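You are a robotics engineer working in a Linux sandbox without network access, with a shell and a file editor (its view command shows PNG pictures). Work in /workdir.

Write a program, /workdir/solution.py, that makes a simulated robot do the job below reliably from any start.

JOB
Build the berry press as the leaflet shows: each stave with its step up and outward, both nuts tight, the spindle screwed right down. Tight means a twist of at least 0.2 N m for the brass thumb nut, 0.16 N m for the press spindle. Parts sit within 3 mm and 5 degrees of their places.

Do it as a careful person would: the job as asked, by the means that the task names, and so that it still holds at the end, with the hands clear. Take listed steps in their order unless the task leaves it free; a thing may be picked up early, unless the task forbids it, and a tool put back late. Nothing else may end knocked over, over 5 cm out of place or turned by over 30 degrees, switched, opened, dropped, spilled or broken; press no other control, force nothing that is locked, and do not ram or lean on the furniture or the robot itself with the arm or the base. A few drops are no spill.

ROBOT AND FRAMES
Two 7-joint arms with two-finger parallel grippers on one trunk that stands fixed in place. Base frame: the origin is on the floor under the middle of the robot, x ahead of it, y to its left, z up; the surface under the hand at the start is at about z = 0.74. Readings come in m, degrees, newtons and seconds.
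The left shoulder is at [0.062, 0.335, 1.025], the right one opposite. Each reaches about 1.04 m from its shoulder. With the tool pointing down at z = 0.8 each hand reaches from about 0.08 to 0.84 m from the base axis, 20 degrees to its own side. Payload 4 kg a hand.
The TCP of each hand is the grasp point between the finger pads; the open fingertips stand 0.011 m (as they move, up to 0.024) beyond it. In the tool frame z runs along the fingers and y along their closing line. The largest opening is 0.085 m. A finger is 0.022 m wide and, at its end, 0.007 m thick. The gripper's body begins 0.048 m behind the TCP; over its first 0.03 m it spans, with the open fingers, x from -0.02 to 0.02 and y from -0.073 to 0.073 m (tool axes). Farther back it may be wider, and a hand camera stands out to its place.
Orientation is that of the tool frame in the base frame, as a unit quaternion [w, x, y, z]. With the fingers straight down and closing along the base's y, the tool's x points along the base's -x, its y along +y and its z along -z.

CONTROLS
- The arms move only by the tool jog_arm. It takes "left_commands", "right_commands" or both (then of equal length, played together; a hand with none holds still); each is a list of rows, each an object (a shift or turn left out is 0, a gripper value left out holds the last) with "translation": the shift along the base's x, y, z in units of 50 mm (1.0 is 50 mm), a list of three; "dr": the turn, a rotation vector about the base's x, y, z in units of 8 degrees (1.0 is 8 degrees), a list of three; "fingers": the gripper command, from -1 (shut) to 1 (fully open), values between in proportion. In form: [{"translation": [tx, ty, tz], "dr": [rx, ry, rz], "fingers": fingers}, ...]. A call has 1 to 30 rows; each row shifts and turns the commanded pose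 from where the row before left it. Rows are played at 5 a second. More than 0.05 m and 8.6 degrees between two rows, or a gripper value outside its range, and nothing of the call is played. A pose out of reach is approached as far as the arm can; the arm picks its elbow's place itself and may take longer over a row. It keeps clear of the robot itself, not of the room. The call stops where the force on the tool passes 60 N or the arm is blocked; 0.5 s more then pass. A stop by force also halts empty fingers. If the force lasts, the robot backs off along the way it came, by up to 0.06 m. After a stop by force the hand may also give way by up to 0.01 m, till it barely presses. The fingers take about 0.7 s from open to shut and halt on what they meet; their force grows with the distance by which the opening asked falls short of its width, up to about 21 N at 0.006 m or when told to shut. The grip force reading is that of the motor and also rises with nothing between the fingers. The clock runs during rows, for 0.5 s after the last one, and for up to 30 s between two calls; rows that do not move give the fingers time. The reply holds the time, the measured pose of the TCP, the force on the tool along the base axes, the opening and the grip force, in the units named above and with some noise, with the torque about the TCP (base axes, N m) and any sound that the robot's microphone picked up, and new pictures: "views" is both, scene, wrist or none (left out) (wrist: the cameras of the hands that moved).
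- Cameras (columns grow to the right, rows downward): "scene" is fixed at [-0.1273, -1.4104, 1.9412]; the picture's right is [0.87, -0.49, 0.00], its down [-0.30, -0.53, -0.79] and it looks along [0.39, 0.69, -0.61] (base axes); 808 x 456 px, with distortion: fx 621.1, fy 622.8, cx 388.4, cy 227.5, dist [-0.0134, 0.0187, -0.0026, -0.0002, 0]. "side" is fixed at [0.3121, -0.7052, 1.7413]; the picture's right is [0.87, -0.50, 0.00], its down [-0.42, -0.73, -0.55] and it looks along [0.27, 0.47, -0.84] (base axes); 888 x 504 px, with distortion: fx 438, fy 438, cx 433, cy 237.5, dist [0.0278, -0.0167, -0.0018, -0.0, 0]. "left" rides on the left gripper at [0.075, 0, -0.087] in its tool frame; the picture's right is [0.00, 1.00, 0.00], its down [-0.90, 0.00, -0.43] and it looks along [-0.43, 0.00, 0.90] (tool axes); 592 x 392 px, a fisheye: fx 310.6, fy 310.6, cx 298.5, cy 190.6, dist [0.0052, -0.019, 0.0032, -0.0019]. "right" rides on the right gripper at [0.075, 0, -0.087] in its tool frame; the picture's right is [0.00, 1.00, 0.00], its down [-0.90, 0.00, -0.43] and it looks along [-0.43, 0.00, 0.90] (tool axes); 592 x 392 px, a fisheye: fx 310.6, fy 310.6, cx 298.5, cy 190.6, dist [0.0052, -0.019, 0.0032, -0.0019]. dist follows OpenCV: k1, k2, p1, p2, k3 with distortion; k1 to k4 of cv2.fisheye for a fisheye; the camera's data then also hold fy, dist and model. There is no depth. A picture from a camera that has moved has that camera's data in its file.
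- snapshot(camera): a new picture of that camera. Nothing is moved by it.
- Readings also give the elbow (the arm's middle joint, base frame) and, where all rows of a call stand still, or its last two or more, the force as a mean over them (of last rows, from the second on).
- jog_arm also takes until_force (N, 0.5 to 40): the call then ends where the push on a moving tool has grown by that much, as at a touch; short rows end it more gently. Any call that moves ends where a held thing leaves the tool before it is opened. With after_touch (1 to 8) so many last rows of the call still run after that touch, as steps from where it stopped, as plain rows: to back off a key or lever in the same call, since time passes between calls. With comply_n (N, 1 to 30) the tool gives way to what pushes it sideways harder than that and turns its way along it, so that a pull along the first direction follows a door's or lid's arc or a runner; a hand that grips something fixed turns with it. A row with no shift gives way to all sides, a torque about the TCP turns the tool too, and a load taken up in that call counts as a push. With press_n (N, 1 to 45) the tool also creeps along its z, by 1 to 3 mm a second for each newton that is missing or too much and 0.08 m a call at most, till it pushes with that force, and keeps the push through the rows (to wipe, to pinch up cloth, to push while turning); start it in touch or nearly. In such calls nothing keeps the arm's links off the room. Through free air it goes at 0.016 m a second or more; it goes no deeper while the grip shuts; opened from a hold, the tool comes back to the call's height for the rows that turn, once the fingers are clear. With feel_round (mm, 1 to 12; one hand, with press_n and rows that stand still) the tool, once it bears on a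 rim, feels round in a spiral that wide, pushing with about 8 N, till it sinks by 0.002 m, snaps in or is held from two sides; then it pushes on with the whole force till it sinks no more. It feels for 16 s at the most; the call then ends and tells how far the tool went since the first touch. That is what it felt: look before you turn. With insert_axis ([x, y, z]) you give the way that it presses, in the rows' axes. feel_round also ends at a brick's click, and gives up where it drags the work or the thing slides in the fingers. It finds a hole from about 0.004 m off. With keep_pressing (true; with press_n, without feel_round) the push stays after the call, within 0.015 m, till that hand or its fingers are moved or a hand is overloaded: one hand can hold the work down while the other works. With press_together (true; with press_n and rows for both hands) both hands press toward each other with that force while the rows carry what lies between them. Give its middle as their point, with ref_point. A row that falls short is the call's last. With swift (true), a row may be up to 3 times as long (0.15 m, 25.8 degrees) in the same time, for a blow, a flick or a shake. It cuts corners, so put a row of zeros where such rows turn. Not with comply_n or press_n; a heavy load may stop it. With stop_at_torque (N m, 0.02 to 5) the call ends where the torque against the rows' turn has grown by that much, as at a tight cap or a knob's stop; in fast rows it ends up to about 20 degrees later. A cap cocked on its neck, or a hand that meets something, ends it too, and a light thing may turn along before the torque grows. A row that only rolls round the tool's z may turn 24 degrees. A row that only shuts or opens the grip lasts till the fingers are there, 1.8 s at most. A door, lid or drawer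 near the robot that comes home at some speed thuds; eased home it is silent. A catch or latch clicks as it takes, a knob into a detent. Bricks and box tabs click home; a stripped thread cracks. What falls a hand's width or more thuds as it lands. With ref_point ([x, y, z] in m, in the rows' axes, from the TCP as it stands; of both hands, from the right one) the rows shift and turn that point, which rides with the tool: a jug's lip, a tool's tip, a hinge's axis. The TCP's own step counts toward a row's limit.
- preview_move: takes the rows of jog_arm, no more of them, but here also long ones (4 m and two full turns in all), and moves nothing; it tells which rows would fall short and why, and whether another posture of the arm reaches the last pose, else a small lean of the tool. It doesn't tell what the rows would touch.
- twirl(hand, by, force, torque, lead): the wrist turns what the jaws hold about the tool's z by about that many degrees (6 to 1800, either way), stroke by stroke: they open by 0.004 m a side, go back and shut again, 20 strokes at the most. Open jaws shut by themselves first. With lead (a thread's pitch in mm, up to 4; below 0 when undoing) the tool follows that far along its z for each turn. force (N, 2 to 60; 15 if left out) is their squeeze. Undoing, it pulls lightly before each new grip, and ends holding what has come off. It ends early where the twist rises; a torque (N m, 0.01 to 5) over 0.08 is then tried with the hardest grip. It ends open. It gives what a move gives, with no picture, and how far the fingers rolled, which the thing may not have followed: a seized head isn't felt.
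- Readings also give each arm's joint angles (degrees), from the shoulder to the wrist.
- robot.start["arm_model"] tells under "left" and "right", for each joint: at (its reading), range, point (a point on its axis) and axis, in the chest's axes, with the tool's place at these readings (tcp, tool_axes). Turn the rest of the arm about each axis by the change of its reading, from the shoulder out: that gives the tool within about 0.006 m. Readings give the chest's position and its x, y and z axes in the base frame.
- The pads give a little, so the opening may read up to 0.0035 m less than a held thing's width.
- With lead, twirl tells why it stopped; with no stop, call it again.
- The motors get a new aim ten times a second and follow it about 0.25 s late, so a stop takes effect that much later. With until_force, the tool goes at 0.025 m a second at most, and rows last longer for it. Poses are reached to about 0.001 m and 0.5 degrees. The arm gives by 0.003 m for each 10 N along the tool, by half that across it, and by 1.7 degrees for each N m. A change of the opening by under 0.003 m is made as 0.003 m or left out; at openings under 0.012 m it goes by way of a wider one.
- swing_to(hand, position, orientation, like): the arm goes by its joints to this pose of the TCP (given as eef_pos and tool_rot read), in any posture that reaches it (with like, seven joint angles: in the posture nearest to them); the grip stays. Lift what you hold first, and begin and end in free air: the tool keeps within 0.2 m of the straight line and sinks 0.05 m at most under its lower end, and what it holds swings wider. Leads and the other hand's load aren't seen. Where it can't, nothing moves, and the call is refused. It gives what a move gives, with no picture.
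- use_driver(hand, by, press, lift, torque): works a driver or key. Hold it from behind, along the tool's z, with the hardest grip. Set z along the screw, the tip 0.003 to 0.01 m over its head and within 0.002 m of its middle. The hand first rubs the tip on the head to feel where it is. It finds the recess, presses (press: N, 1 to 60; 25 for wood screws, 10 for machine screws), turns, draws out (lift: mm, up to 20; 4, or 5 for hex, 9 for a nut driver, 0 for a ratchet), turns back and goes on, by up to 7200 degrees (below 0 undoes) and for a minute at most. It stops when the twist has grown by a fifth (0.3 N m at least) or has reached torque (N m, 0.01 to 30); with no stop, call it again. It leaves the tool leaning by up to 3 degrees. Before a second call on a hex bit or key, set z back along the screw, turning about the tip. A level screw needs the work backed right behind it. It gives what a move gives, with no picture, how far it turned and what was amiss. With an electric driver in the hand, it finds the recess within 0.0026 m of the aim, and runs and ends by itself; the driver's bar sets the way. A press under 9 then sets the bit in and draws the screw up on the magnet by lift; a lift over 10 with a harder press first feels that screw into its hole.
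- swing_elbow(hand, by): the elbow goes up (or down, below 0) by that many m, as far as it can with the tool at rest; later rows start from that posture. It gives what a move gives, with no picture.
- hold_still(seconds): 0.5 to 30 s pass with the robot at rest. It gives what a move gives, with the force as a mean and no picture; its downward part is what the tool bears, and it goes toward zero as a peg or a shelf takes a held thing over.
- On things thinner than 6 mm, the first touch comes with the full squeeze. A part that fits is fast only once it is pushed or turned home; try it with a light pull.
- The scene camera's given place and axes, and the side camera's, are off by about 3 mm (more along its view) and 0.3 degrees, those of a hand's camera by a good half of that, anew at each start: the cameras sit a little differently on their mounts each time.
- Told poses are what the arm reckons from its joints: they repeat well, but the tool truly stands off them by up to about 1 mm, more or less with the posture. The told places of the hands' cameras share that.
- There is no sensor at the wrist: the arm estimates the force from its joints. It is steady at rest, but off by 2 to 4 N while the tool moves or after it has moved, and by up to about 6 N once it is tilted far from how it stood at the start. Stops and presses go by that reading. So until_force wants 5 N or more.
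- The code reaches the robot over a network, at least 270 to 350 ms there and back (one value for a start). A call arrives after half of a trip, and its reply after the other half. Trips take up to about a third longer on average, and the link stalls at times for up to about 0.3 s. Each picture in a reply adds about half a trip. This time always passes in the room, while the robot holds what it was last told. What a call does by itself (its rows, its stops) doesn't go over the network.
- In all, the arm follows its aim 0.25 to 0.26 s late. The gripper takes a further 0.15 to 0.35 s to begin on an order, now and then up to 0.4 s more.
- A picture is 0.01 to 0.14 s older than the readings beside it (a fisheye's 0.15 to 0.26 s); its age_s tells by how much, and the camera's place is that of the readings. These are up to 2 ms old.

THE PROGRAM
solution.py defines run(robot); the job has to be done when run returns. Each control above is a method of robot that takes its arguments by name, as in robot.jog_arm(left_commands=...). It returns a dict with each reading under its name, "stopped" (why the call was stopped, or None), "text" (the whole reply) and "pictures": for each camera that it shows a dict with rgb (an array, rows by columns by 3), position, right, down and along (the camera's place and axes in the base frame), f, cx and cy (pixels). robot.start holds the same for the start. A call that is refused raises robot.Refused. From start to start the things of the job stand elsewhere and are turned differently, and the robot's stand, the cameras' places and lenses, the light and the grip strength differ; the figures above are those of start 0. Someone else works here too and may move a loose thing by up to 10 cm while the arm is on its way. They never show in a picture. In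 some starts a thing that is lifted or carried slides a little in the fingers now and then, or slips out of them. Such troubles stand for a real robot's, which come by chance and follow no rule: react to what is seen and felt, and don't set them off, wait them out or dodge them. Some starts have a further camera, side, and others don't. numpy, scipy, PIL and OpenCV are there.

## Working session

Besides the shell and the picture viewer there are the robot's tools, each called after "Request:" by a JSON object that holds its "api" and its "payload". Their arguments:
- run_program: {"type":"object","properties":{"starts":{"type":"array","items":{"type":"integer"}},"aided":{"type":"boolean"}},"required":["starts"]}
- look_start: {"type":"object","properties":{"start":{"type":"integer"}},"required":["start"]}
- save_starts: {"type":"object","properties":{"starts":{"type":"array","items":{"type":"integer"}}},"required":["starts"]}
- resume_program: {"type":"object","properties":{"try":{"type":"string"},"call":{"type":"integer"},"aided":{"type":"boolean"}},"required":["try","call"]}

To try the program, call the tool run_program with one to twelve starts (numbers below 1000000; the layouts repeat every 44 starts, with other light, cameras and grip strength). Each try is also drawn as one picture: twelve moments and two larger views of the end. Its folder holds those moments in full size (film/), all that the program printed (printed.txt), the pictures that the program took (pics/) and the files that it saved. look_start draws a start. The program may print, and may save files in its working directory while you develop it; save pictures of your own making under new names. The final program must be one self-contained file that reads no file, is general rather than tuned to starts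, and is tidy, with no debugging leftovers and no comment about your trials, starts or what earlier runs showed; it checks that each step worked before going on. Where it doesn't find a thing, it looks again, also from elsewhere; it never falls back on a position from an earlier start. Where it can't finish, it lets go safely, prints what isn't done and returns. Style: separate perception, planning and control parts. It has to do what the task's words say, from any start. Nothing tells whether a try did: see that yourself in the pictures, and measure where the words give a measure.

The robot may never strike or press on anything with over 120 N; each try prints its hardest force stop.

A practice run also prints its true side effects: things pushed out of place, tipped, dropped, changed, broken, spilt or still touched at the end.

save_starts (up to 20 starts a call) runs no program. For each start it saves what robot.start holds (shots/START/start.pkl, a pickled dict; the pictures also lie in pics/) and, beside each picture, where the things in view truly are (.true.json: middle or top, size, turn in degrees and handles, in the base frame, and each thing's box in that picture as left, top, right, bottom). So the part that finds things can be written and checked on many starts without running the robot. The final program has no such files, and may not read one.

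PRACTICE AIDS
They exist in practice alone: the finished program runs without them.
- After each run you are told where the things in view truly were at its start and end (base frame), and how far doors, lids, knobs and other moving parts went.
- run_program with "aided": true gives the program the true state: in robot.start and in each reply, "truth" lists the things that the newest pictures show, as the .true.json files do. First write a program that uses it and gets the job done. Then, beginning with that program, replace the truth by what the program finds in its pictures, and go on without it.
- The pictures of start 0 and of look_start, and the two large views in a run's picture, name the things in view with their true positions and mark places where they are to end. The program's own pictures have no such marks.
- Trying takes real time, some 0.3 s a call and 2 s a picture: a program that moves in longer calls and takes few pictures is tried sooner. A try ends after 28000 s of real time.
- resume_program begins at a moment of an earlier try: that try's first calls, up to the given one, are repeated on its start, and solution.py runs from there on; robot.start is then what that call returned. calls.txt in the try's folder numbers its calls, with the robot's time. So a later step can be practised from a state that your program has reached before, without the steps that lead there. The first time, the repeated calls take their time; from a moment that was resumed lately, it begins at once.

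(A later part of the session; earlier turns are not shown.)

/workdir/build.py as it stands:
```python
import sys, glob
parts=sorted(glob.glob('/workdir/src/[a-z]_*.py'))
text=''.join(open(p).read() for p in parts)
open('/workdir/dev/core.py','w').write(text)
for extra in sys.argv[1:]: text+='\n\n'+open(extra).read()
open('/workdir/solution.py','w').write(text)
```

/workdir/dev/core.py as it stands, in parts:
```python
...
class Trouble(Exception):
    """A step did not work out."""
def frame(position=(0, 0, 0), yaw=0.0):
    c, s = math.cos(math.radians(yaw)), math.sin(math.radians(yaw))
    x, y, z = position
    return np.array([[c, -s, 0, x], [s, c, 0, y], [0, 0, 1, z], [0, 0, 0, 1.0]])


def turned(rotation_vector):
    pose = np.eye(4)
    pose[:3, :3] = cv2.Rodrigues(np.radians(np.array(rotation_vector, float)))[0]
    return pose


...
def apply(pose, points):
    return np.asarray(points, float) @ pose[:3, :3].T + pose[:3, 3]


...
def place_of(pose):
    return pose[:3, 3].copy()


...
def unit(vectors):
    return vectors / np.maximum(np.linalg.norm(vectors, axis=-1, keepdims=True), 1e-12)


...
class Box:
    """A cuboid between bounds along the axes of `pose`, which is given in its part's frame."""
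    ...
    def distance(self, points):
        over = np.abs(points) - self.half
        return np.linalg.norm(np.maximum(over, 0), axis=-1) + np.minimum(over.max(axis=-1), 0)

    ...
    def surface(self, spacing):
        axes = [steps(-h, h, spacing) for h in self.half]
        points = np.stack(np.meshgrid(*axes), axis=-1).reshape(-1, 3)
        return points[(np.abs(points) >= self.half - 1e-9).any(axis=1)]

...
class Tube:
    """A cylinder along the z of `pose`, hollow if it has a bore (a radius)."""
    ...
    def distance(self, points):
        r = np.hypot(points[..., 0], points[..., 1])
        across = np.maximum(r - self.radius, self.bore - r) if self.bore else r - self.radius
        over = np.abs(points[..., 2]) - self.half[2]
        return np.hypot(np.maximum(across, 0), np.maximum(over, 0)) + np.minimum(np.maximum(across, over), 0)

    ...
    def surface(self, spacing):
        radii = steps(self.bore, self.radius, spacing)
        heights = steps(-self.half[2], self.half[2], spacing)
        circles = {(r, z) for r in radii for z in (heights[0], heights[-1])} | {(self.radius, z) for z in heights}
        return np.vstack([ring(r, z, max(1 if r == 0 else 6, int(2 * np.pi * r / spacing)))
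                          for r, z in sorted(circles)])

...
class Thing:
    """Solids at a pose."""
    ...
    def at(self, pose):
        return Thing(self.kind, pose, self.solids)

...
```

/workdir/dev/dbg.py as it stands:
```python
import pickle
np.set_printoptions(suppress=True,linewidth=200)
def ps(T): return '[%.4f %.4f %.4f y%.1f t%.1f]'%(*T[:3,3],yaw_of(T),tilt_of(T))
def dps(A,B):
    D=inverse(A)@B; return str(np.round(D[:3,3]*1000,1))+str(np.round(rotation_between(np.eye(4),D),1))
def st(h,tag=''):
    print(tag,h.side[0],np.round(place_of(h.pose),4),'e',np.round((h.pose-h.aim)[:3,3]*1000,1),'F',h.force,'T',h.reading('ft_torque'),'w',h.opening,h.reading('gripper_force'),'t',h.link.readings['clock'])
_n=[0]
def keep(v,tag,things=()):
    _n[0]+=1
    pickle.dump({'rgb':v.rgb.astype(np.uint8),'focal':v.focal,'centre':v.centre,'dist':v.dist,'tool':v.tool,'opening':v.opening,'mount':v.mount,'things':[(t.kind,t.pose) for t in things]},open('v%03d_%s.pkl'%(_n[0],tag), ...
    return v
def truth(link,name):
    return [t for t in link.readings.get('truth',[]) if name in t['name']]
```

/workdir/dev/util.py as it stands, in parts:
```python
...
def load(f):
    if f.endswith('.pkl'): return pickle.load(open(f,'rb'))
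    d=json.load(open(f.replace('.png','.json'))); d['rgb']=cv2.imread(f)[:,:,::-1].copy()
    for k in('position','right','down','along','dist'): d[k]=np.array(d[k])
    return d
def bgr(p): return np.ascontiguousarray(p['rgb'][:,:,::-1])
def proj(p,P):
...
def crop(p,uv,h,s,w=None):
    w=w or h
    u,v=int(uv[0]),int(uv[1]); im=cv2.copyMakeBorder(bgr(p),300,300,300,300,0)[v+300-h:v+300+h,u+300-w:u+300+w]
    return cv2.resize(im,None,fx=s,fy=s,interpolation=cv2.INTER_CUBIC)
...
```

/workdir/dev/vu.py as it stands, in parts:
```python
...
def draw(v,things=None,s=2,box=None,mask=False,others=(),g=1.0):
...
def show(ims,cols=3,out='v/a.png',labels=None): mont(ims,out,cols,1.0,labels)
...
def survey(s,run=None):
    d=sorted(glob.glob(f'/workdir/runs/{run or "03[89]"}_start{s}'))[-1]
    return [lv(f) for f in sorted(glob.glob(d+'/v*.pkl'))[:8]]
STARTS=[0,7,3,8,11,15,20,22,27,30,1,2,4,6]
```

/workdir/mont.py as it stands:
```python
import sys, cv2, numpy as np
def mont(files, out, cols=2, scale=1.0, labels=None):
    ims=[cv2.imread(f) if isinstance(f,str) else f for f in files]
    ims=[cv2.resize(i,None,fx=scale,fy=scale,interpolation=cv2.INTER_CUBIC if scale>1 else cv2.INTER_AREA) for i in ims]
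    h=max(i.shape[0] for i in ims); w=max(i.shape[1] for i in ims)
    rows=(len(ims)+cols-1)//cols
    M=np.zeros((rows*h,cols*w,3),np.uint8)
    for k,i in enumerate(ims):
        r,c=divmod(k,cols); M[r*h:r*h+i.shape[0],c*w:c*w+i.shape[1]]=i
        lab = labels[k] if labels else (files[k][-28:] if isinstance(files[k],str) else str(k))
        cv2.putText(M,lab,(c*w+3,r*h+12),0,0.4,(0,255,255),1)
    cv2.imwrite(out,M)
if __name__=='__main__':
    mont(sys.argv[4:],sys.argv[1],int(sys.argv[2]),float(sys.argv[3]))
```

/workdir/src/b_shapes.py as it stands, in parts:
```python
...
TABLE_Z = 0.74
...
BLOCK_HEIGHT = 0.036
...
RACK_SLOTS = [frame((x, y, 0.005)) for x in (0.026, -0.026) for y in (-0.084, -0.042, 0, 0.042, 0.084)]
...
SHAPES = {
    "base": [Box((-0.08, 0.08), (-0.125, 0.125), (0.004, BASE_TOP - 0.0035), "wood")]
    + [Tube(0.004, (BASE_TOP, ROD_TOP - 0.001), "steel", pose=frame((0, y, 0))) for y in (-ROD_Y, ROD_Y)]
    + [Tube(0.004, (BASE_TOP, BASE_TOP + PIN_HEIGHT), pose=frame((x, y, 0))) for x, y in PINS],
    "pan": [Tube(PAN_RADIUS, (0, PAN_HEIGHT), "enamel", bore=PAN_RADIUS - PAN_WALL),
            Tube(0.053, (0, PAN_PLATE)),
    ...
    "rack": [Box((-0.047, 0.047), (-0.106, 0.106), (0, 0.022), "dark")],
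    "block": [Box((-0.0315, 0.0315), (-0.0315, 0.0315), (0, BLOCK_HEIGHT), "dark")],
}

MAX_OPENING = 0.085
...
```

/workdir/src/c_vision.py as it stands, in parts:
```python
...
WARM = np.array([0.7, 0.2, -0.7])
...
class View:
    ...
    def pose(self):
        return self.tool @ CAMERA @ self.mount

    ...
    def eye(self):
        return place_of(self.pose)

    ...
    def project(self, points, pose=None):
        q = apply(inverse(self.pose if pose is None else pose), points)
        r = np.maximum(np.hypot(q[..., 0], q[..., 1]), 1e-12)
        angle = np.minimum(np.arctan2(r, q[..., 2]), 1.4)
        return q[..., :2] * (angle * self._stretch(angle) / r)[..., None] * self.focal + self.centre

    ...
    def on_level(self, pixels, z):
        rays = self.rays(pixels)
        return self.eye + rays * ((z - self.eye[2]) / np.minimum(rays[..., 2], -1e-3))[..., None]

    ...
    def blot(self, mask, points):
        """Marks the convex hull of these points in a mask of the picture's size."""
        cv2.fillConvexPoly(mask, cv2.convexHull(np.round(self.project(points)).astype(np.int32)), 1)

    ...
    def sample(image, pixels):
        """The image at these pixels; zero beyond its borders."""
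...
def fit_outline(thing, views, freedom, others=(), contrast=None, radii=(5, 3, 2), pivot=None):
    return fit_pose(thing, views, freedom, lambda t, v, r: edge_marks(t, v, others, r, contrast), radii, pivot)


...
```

View /workdir/v/a.png

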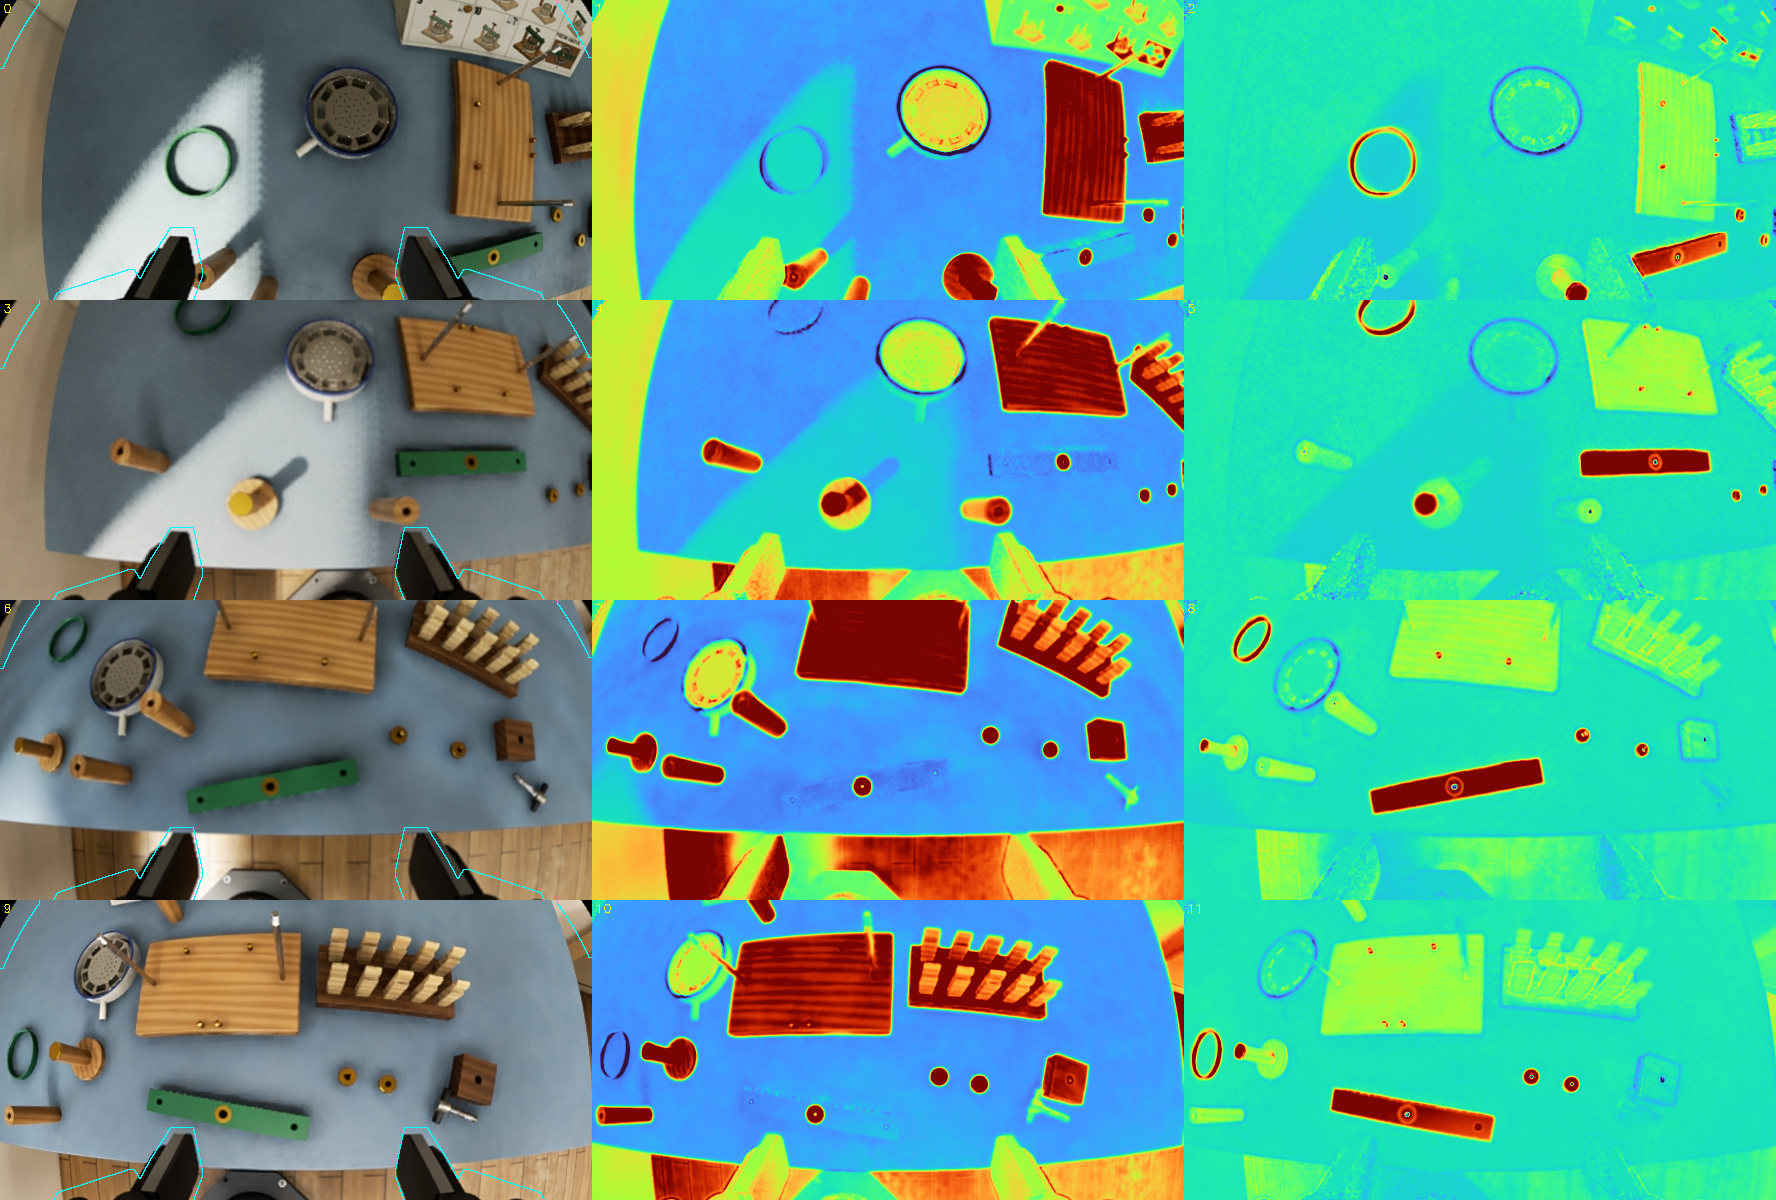

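```bash
cd /workdir && python3 - <<'E'
p='src/b_shapes.py'; s=open(p).read()
s=s.replace('''    "block": [Box((-0.0315, 0.0315), (-0.0315, 0.0315), (0, BLOCK_HEIGHT), "dark")],
''','''    "block": [Box((-0.0315, 0.0315), (-0.0315, 0.0315), (0, BLOCK_HEIGHT), "dark")],
    "leaflet": [Box((0, 0.3), (-0.21, 0.21), (-0.003, 0), "white", pose=turned((0, -55, 0)))],
''')
open(p,'w').write(s)
E
cat > src/d_scene.py <<'E'


CELL = 0.003
CELLS = np.stack(np.meshgrid(np.arange(0.2, 1.1, CELL), np.arange(-0.9, 0.8, CELL), indexing="ij"), axis=-1)
LEVELS = (0.005, 0.011, 0.021, 0.034, 0.06, 0.09, 0.118)
HUE = {"base": "warm", "rack": "warm", "block": "warm", "stamp": "warm", "post": "warm", "stave": "warm",
       "nut": "brass", "beam": "green", "hoop": "green", "pan": "plain", "spindle": "plain", "leaflet": "plain"}


def ramp(values, low, high):
    return np.clip((values - low) / (high - low), 0, 1)


def hues(view):
    """How far each pixel is of each hue, judged against the table's own colour."""
    log = np.log(cv2.GaussianBlur(view.rgb, (0, 0), 0.7) + 6)
    warmth, green = log[..., 0] - log[..., 2], log[..., 1] - (log[..., 0] + log[..., 2]) / 2
    free = view.free > 0
    bluest = free & (warmth < np.percentile(warmth[free], 25))
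    warmth, green = warmth - np.median(warmth[bluest]), green - np.median(green[bluest])
    return {"table": (1 - ramp(warmth, 0.25, 0.35)),
            "warm": ramp(warmth, 0.55, 0.85),
            "brass": ramp(warmth, 0.55, 0.85) * ramp(green, 0.15, 0.3),
            "green": ramp(green, 0.08, 0.22) * (1 - ramp(warmth, 0.4, 0.6)),
            "plain": ramp(warmth, 0.2, 0.35) * (1 - ramp(warmth, 0.8, 1.0))}


@functools.lru_cache(maxsize=None)
def template(kind, rest, yaw):
    """For each level that cuts the thing: which cells lie in it, and which in a band round it."""
    thing = Thing(kind, frame(yaw=yaw) @ REST_POSES[kind][rest], OUTLINES.get(kind))
    count = int(np.abs(thing.surface(0.02)[:, :2]).max() / CELL) + 7
    axis = CELL * np.arange(-count, count + 1)
    cuts = {}
    for level in LEVELS:
        points = np.stack(np.meshgrid(axis, axis, [level], indexing="ij"), axis=-1)[:, :, 0]
        inside = (thing.distance(points) < 0.0003).astype(np.uint8)
        if inside.any():
            away = CELL * cv2.distanceTransform(1 - inside, cv2.DIST_L2, 5)
            cuts[level] = inside.astype(np.float32), ((away > 0.005) & (away < 0.015)).astype(np.float32)
    return cuts


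class Survey:
    """Views of the whole table, in which things are found by their hue and bulk."""

    def __init__(self, views):
        self.views = views
        self.hues = [hues(view) for view in views]
        self.pixels = {level: [self._cell_pixels(view, level) for view in views] for level in LEVELS}
        self.table = self._find_table()
        self.open = [self._on_table(view) for view in views]

    @staticmethod
    def _cell_pixels(view, level):
        return view.project(np.dstack([CELLS, np.full(CELLS.shape[:2], TABLE_Z + level)])).astype(np.float32)

    def _levelled(self, images, level):
        return np.array([cv2.remap(image, pixels, None, cv2.INTER_LINEAR)
                         for image, pixels in zip(images, self.pixels[level])])

    def _find_table(self):
        """The corners of the table's top."""
        seen = self._levelled([view.free for view in self.views], LEVELS[0])
        blue = (seen * self._levelled([hue["table"] for hue in self.hues], LEVELS[0])).sum(axis=0)
        mask = cv2.morphologyEx((blue > 0.7 * seen.sum(axis=0) + 0.1).astype(np.uint8), cv2.MORPH_OPEN, np.ones((9, 9)))
        _, labels, stats, _ = cv2.connectedComponentsWithStats(mask)
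        if len(stats) < 2:
            raise Trouble("the table is not seen")
        cells = CELLS[labels == 1 + stats[1:, cv2.CC_STAT_AREA].argmax()]
        return cv2.boxPoints(cv2.minAreaRect(cells.astype(np.float32)))

    def _on_table(self, view):
        """1 where a pixel of the view looks at the table or at something on it."""
        rows, columns = np.indices(view.free.shape)
        places = view.on_level(np.dstack([columns, rows]), TABLE_Z)
        return view.free * (inset(self.table, places) > 0.002).astype(np.float32)

    def discount(self, thing):
        """Leaves the pixels that show this thing out of further searches."""
        for view, mask in zip(self.views, self.open):
            covered = np.zeros(mask.shape, np.uint8)
            for solid in thing.solids:
                view.blot(covered, apply(thing.pose @ solid.pose, solid.surface(0.01)))
            mask *= 1 - cv2.dilate(covered, np.ones((3, 3), np.uint8))

    def _evidence(self, hue, level):
        """For each cell: whether the views show the hue there on the whole, and whether all of them do."""
        seen = self._levelled(self.open, level)
        shown = self._levelled([hues[hue] for hues in self.hues], level)
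        mean = ((seen * shown).sum(axis=0) + 0.03) / (seen.sum(axis=0) + 0.1)
        return mean, np.minimum(mean, np.where(seen > 0.9, shown, 1).min(axis=0))

    def guesses(self, kind, rests=(0,), count=3):
        """The likeliest places of a thing of this kind, each as a score up to 1 and the thing."""
        evidence = functools.lru_cache(maxsize=None)(lambda level: self._evidence(HUE[kind], level))
        best, choice = np.full(CELLS.shape[:2], -1.0), np.zeros(CELLS.shape[:2], int)
        options = [(rest, yaw) for rest in rests for yaw in search_yaws(kind, rest)]
        for index, (rest, yaw) in enumerate(options):
            cuts = template(kind, rest, yaw)
            area, band_area = (sum(cut[k].sum() for cut in cuts.values()) for k in (0, 1))
            score = sum(cv2.filter2D(evidence(level)[0], -1, inside / area)
                        - cv2.filter2D(evidence(level)[1], -1, band / band_area) for level, (inside, band) in cuts.items())
            choice[score > best] = index
            best = np.maximum(best, score)
        found = []
        for _ in range(count):
            cell = np.unravel_index(best.argmax(), best.shape)
            rest, yaw = options[choice[cell]]
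            found.append((best[cell], Thing(kind, frame((*CELLS[cell], TABLE_Z), yaw) @ REST_POSES[kind][rest])))
            best[np.linalg.norm(CELLS - CELLS[cell], axis=-1) < 0.025] = -1
        return found


def inset(corners, points):
    """How far inside a convex polygon the points lie, seen from above."""
    middle = corners.mean(axis=0)
    depths = []
    for a, b in zip(corners, np.roll(corners, 1, axis=0)):
        normal = unit(np.array([a[1] - b[1], b[0] - a[0]]))
        depths.append((points[..., :2] - a) @ normal * np.sign((middle - a) @ normal))
    return np.min(depths, axis=0)


def search_yaws(kind, rest):
    if rest == 0 and kind in ("hoop", "stamp", "post", "nut", "pan"):
        return (0,)
    return {"base": range(0, 180, 4), "rack": range(90, 270, 4), "beam": range(0, 180, 4), "block": range(0, 90, 10),
            "leaflet": range(-40, 41, 3)}.get(kind, range(0, 360, 10))


REST_POSES = {kind: [np.eye(4)] for kind in SHAPES}
REST_POSES["spindle"] = [frame((-0.04, 0, 0.006)) @ turned((0, 86.7, 0))]
OUTLINES = {"base": SHAPES["base"][:1], "pan": [Tube(0.06, (0.015, 0.025))],
            "leaflet": [Box((0, 0.02), (-0.21, 0.21), (0, 0.006))]}


class Scene:
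    """What is known of the table and of the things on it, by name. Held things are not in it."""

    def __init__(self):
        self.things = {}

    def __getitem__(self, name):
        return self.things[name]

    def others(self, *names):
        return [thing for name, thing in self.things.items() if name not in names]

    def obstacles(self, *names):
        return np.vstack([thing.surface() for thing in self.others(*names)])
E
python3 build.py; cd dev; cat >> vu.py <<'E'
def mosaic(vs,things=(),res=0.003,table=None):
    xs=np.arange(1.05,0.2,-res); ys=np.arange(0.8,-0.9,-res)
    X,Y=np.meshgrid(xs,ys,indexing='ij'); P=np.stack([X,Y,np.full_like(X,0.755)],-1)
    best=np.zeros(X.shape); im=np.zeros(X.shape+(3,))
    for v in vs:
        u=v.project(P); w=v.sample(v.free,u)/np.linalg.norm(P-v.eye,axis=-1); m=w>best; im[m]=v.sample(v.rgb,u)[m]; best[m]=w[m]
    im=np.ascontiguousarray(im[:,:,::-1].astype(np.uint8))
    px=lambda p:np.round(np.stack([(0.8-p[...,1])/res,(1.05-p[...,0])/res],-1)).astype(np.int32)
    for t in things:
        for s in t.solids: cv2.polylines(im,[cv2.convexHull(px(apply(t.pose@s.pose,s.surface(0.005))))],True,(255,0,255),1)
        if t.kind!='stave': cv2.putText(im,t.kind[:3],tuple(int(a) for a in px(place_of(t.pose))+(6,-6)),0,0.35,(0,255,255),1)
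    if table is not None: cv2.polylines(im,[px(table)],True,(0,0,255),1)
    return im
E
cat > t.py <<'E'
from vu import *
import time
ims=[]
for s in STARTS:
    t=time.time(); vs=survey(s); S=Survey(vs); out=[]; th=[]
    for kind in ('base','leaflet','rack','pan','beam','hoop','stamp','block','post','post','spindle','nut','nut'):
        g=S.guesses(kind,count=2); out.append('%s %.2f/%.2f'%(kind[:3],g[0][0],g[1][0])); x=g[0][1]; th.append(x); S.discount(x)
        if kind=='rack':
            for sl in RACK_SLOTS: S.discount(Thing('stave',x.pose@sl))
    print(s,' '.join(out),'%.1fs'%(time.time()-t)); ims.append(mosaic(vs,th,table=S.table))
show(ims[2:],3,labels=[str(s) for s in STARTS[2:]])
E
python3 t.py
```

```text
0 bas 0.97/0.75 lea 0.55/0.52 rac 0.92/0.73 pan 0.89/0.52 bea 0.88/0.76 hoo 0.87/0.13 sta 0.83/0.68 blo 0.78/0.51 pos 0.84/0.82 pos 0.82/0.37 spi 0.51/0.49 nut 0.67/0.37 nut 0.37/0.30 9.2s
7 bas 0.96/0.71 lea 0.66/0.62 rac 0.92/0.74 pan 0.87/0.57 bea 0.85/0.73 hoo 0.95/0.16 sta 0.80/0.60 blo 0.76/0.48 pos 0.86/0.84 pos 0.83/0.33 spi 0.52/0.46 nut 0.72/0.51 nut 0.51/0.30 8.1s
3 bas 0.97/0.73 lea 0.70/0.65 rac 0.94/0.75 pan 0.94/0.55 bea 0.84/0.74 hoo 0.97/0.14 sta 0.77/0.66 blo 0.75/0.46 pos 0.85/0.84 pos 0.84/0.37 spi 0.55/0.47 nut 0.63/0.50 nut 0.50/0.30 7.9s
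8 bas 0.92/0.74 lea 0.59/0.56 rac 0.90/0.72 pan 0.89/0.73 bea 0.86/0.75 hoo 0.88/0.16 sta 0.72/0.65 blo 0.79/0.51 pos 0.89/0.88 pos 0.88/0.35 spi 0.55/0.46 nut 0.74/0.57 nut 0.57/0.30 7.7s
11 bas 0.97/0.74 lea 0.64/0.60 rac 0.92/0.75 pan 0.91/0.66 bea 0.80/0.73 hoo 0.94/0.18 sta 0.70/0.70 blo 0.86/0.49 pos 0.84/0.80 pos 0.80/0.41 spi 0.59/0.46 nut 0.72/0.70 nut 0.70/0.30 8.0s
15 bas 0.96/0.74 lea 0.50/0.48 rac 0.89/0.73 pan 0.94/0.53 bea 0.85/0.72 hoo 0.94/0.15 sta 0.77/0.66 blo 0.73/0.50 pos 0.85/0.80 pos 0.80/0.42 spi 0.62/0.47 nut 0.74/0.51 nut 0.51/0.30 8.1s
20 bas 0.97/0.74 lea 0.64/0.60 rac 0.92/0.73 pan 0.94/0.55 bea 0.86/0.74 hoo 0.89/0.13 sta 0.77/0.64 blo 0.78/0.50 pos 0.88/0.78 pos 0.78/0.45 spi 0.58/0.46 nut 0.74/0.56 nut 0.56/0.30 8.0s
22 bas 0.96/0.71 lea 0.69/0.64 rac 0.95/0.74 pan 0.91/0.71 bea 0.88/0.75 hoo 0.95/0.14 sta 0.75/0.60 blo 0.96/0.49 pos 0.91/0.86 pos 0.86/0.34 spi 0.66/0.47 nut 0.62/0.59 nut 0.59/0.30 8.1s
27 bas 0.97/0.72 lea 0.63/0.60 rac 0.96/0.75 pan 0.85/0.57 bea 0.88/0.73 hoo 0.95/0.14 sta 0.65/0.62 blo 0.83/0.48 pos 0.83/0.77 pos 0.77/0.43 spi 0.66/0.47 nut 0.69/0.48 nut 0.48/0.30 8.1s
30 bas 0.97/0.73 lea 0.60/0.57 rac 0.93/0.74 pan 0.94/0.58 bea 0.81/0.73 hoo 0.71/0.12 sta 0.80/0.64 blo 0.94/0.50 pos 0.87/0.79 pos 0.79/0.34 spi 0.62/0.46 nut 0.64/0.53 nut 0.53/0.30 8.2s
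1 bas 0.96/0.74 lea 0.71/0.69 rac 0.95/0.74 pan 0.92/0.57 bea 0.85/0.74 hoo 0.94/0.14 sta 0.67/0.57 blo 0.78/0.50 pos 0.83/0.64 pos 0.64/0.37 spi 0.61/0.47 nut 0.67/0.61 nut 0.61/0.30 8.1s
2 bas 0.96/0.73 lea 0.70/0.68 rac 0.95/0.74 pan 0.91/0.58 bea 0.85/0.75 hoo 0.93/0.16 sta 0.73/0.65 blo 0.81/0.51 pos 0.86/0.85 pos 0.85/0.37 spi 0.53/0.49 nut 0.70/0.63 nut 0.63/0.30 7.8s
4 bas 0.98/0.73 lea 0.64/0.61 rac 0.96/0.74 pan 0.91/0.58 bea 0.80/0.70 hoo 0.79/0.13 sta 0.72/0.70 blo 0.78/0.56 pos 0.81/0.71 pos 0.70/0.47 spi 0.66/0.46 nut 0.73/0.69 nut 0.69/0.30 8.0s
6 bas 0.96/0.75 lea 0.64/0.60 rac 0.89/0.73 pan 0.93/0.53 bea 0.85/0.75 hoo 0.79/0.14 sta 0.74/0.68 blo 0.83/0.53 pos 0.86/0.81 pos 0.81/0.38 spi 0.61/0.50 nut 0.59/0.53 nut 0.53/0.28 8.1s
```

View /workdir/v/a.png

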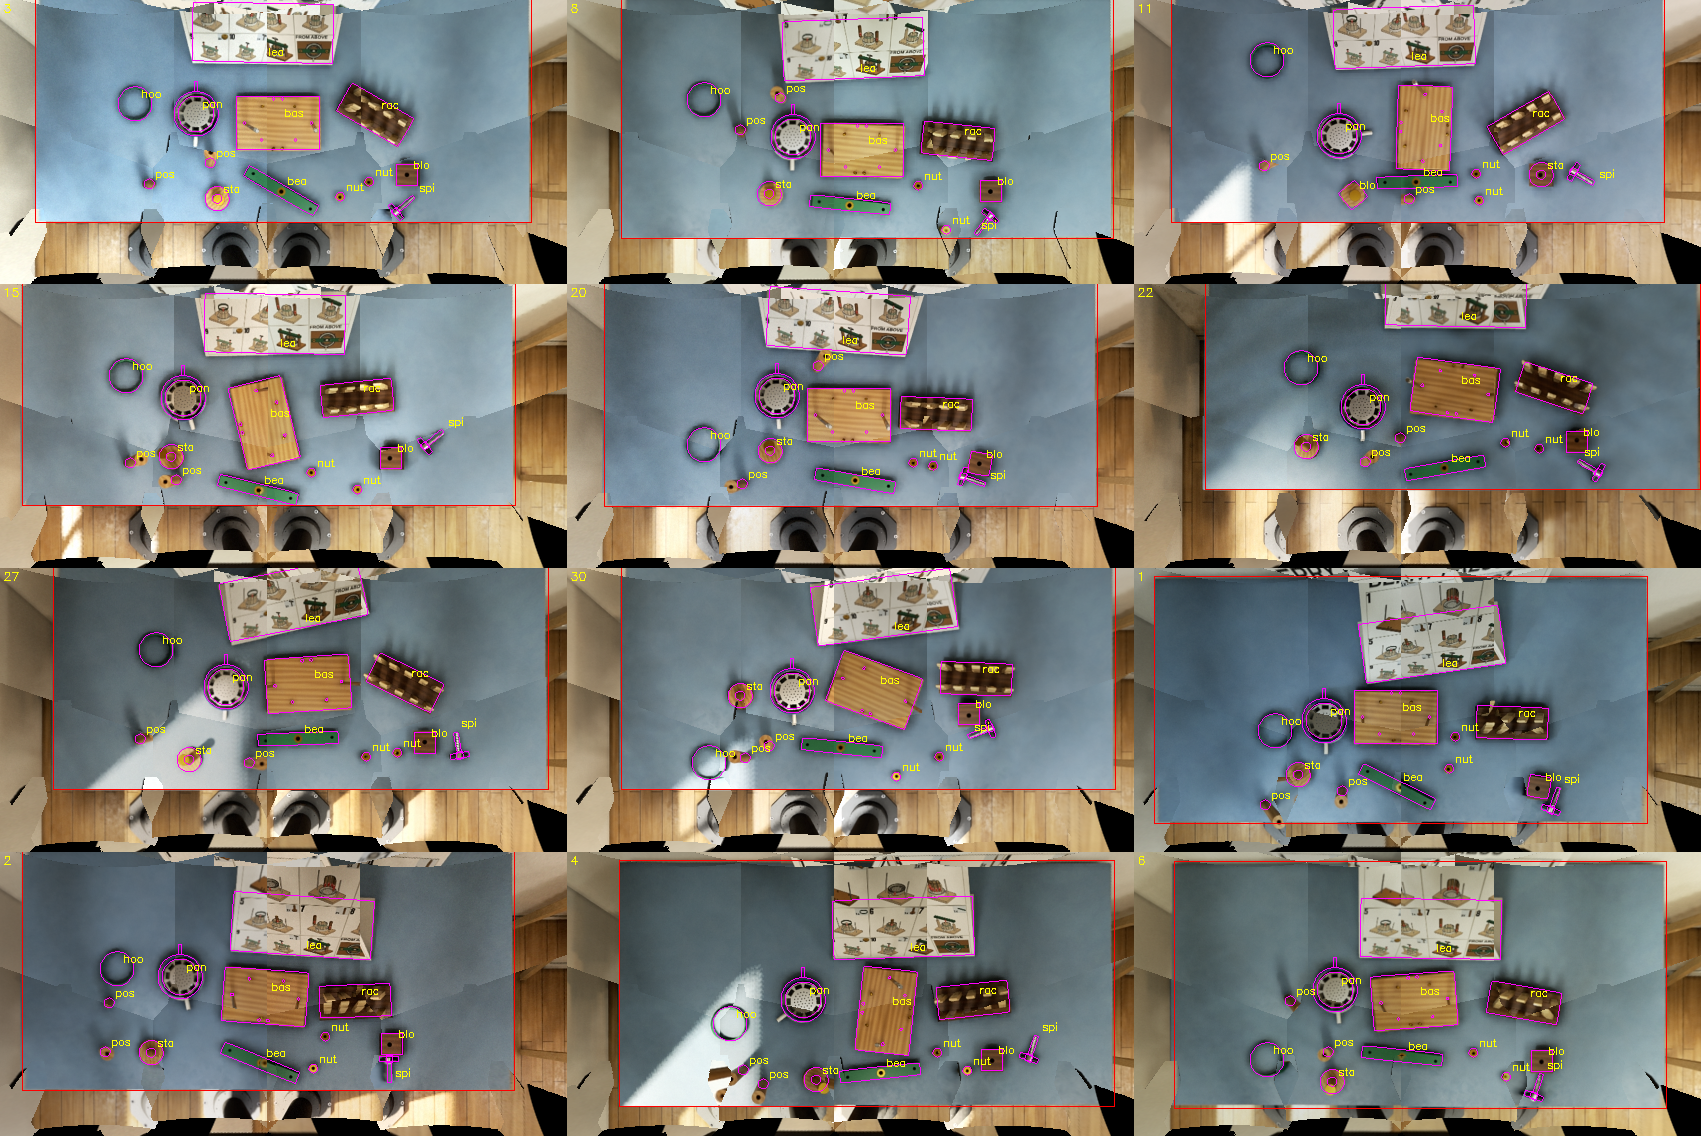

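```bash
cd /workdir/dev; cat > t.py <<'E'
from vu import *
import util
ims=[]
for s in (1,4):
    vs=survey(s); S=Survey(vs); l=S.guesses('leaflet')[0][1]
    for cam in ('side',):
        p=pickle.load(open(f'shots/{s}/start.pkl','rb'))['pictures'][cam]; im=util.bgr(p).copy()
        for P in apply(l.pose@l.solids[0].pose,l.solids[0].surface(0.02)):
            u=util.proj(p,P); cv2.circle(im,(int(u[0]),int(u[1])),1,(255,0,255),-1)
        c=util.proj(p,apply(l.pose,(0.08,0,0.1))); ims.append(util.crop(dict(rgb=im[:,:,::-1]),c,110,2.5,118))
    ims+=[draw(vs[k],[l],s=1) for k in (2,6)]
show(ims,3)
E
python3 t.py
```

```text
(no output)
```

View /workdir/v/a.png

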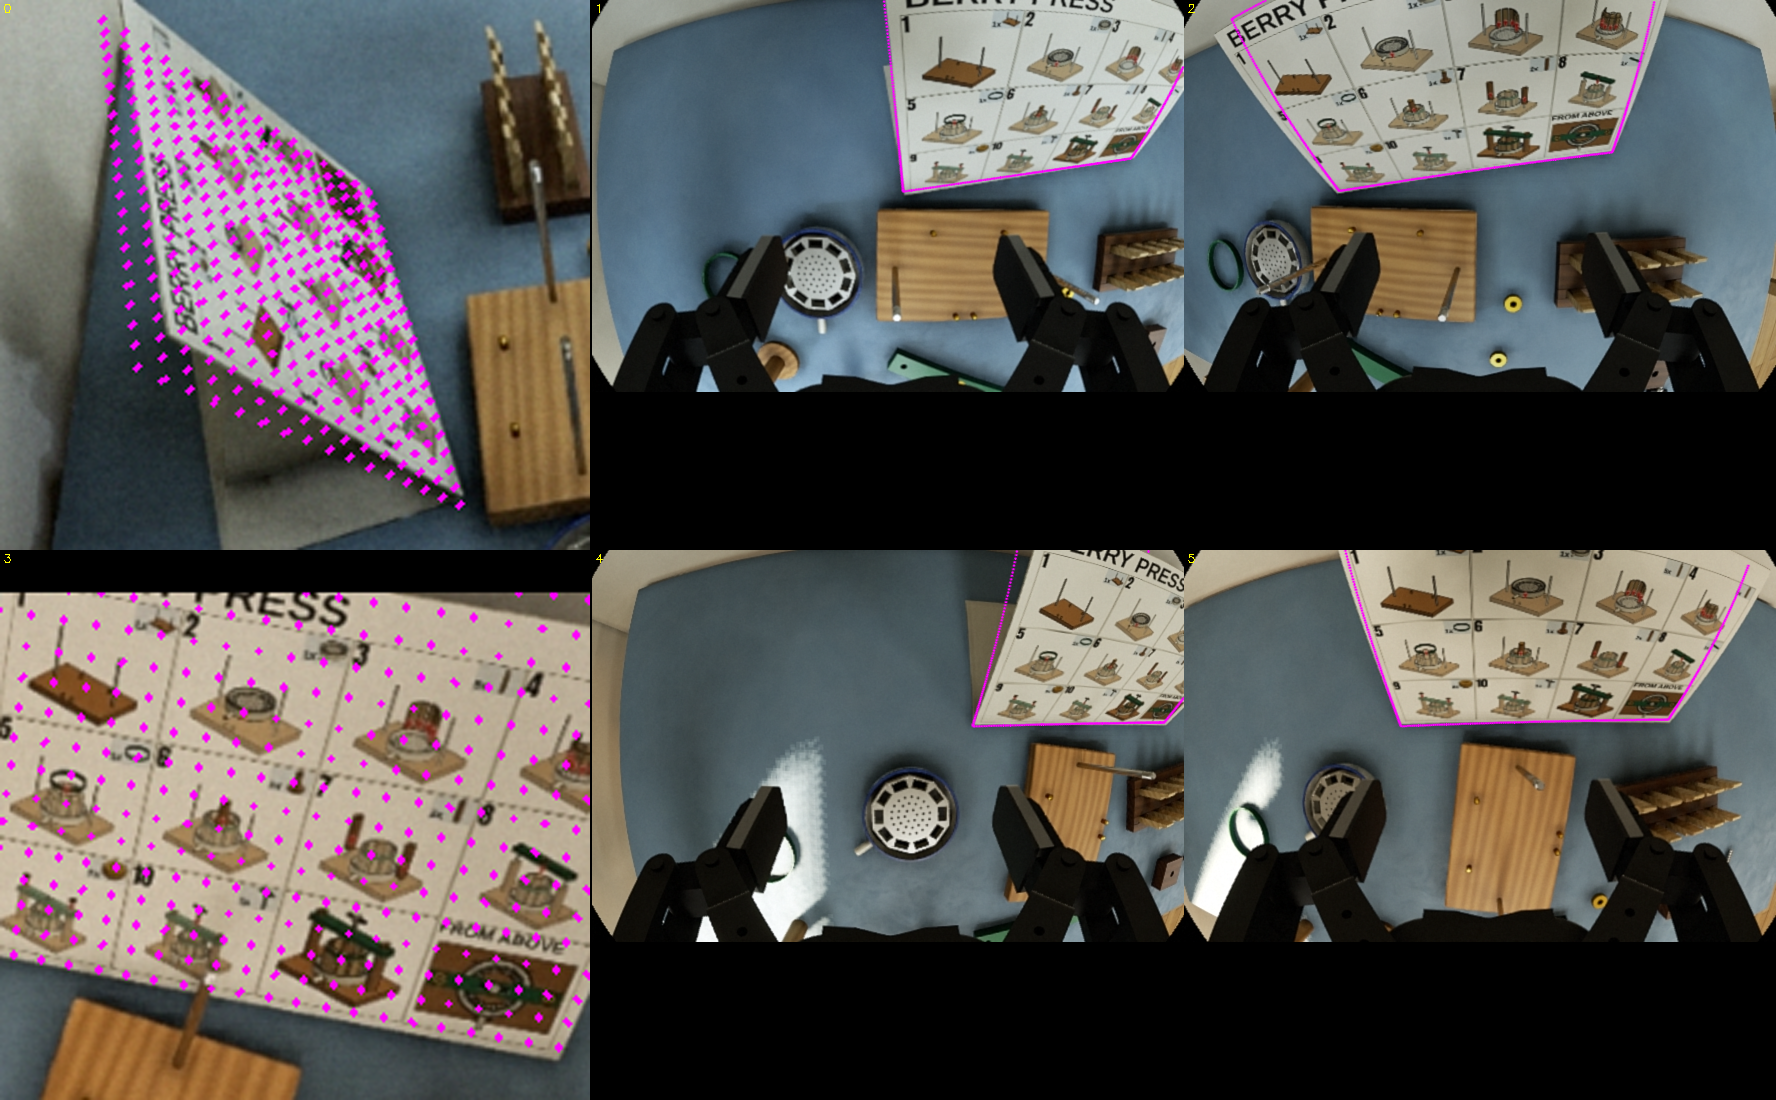

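```bash
cd /workdir/dev; cat > t.py <<'E'
from vu import *
for s in (1,4,6,2):
    vs=survey(s); S=Survey(vs); l=S.guesses('leaflet')[0][1]
    l.solids=[Box((0,0.3),(-0.21,0.21),(-0.003,0),'white',pose=turned((0,-63,0)))]
    f=fit_outline(l,vs,(0.006,0.006,0,0,6,2),(),WARM,(16,8,4,3,2)); print(dps(l.pose,f.pose),f.support)
show([draw(vs[k],[l.at(f.pose)],s=0.8) for k in (1,2,6)],3)
E
python3 t.py
```

```text
[-0.5 -0.2  0. ][-0.   0.6  0.7] 0.5853324194653873
[-0.8 -1.5  0. ][-0.   2.4 -1. ] 0.8940646130728775
[-3.   3.2  0. ][-0.   2.3 -0.1] 0.7016348773841962
[-3.4 -0.8  0. ][0.  2.3 0.7] 0.5663841807909604
```

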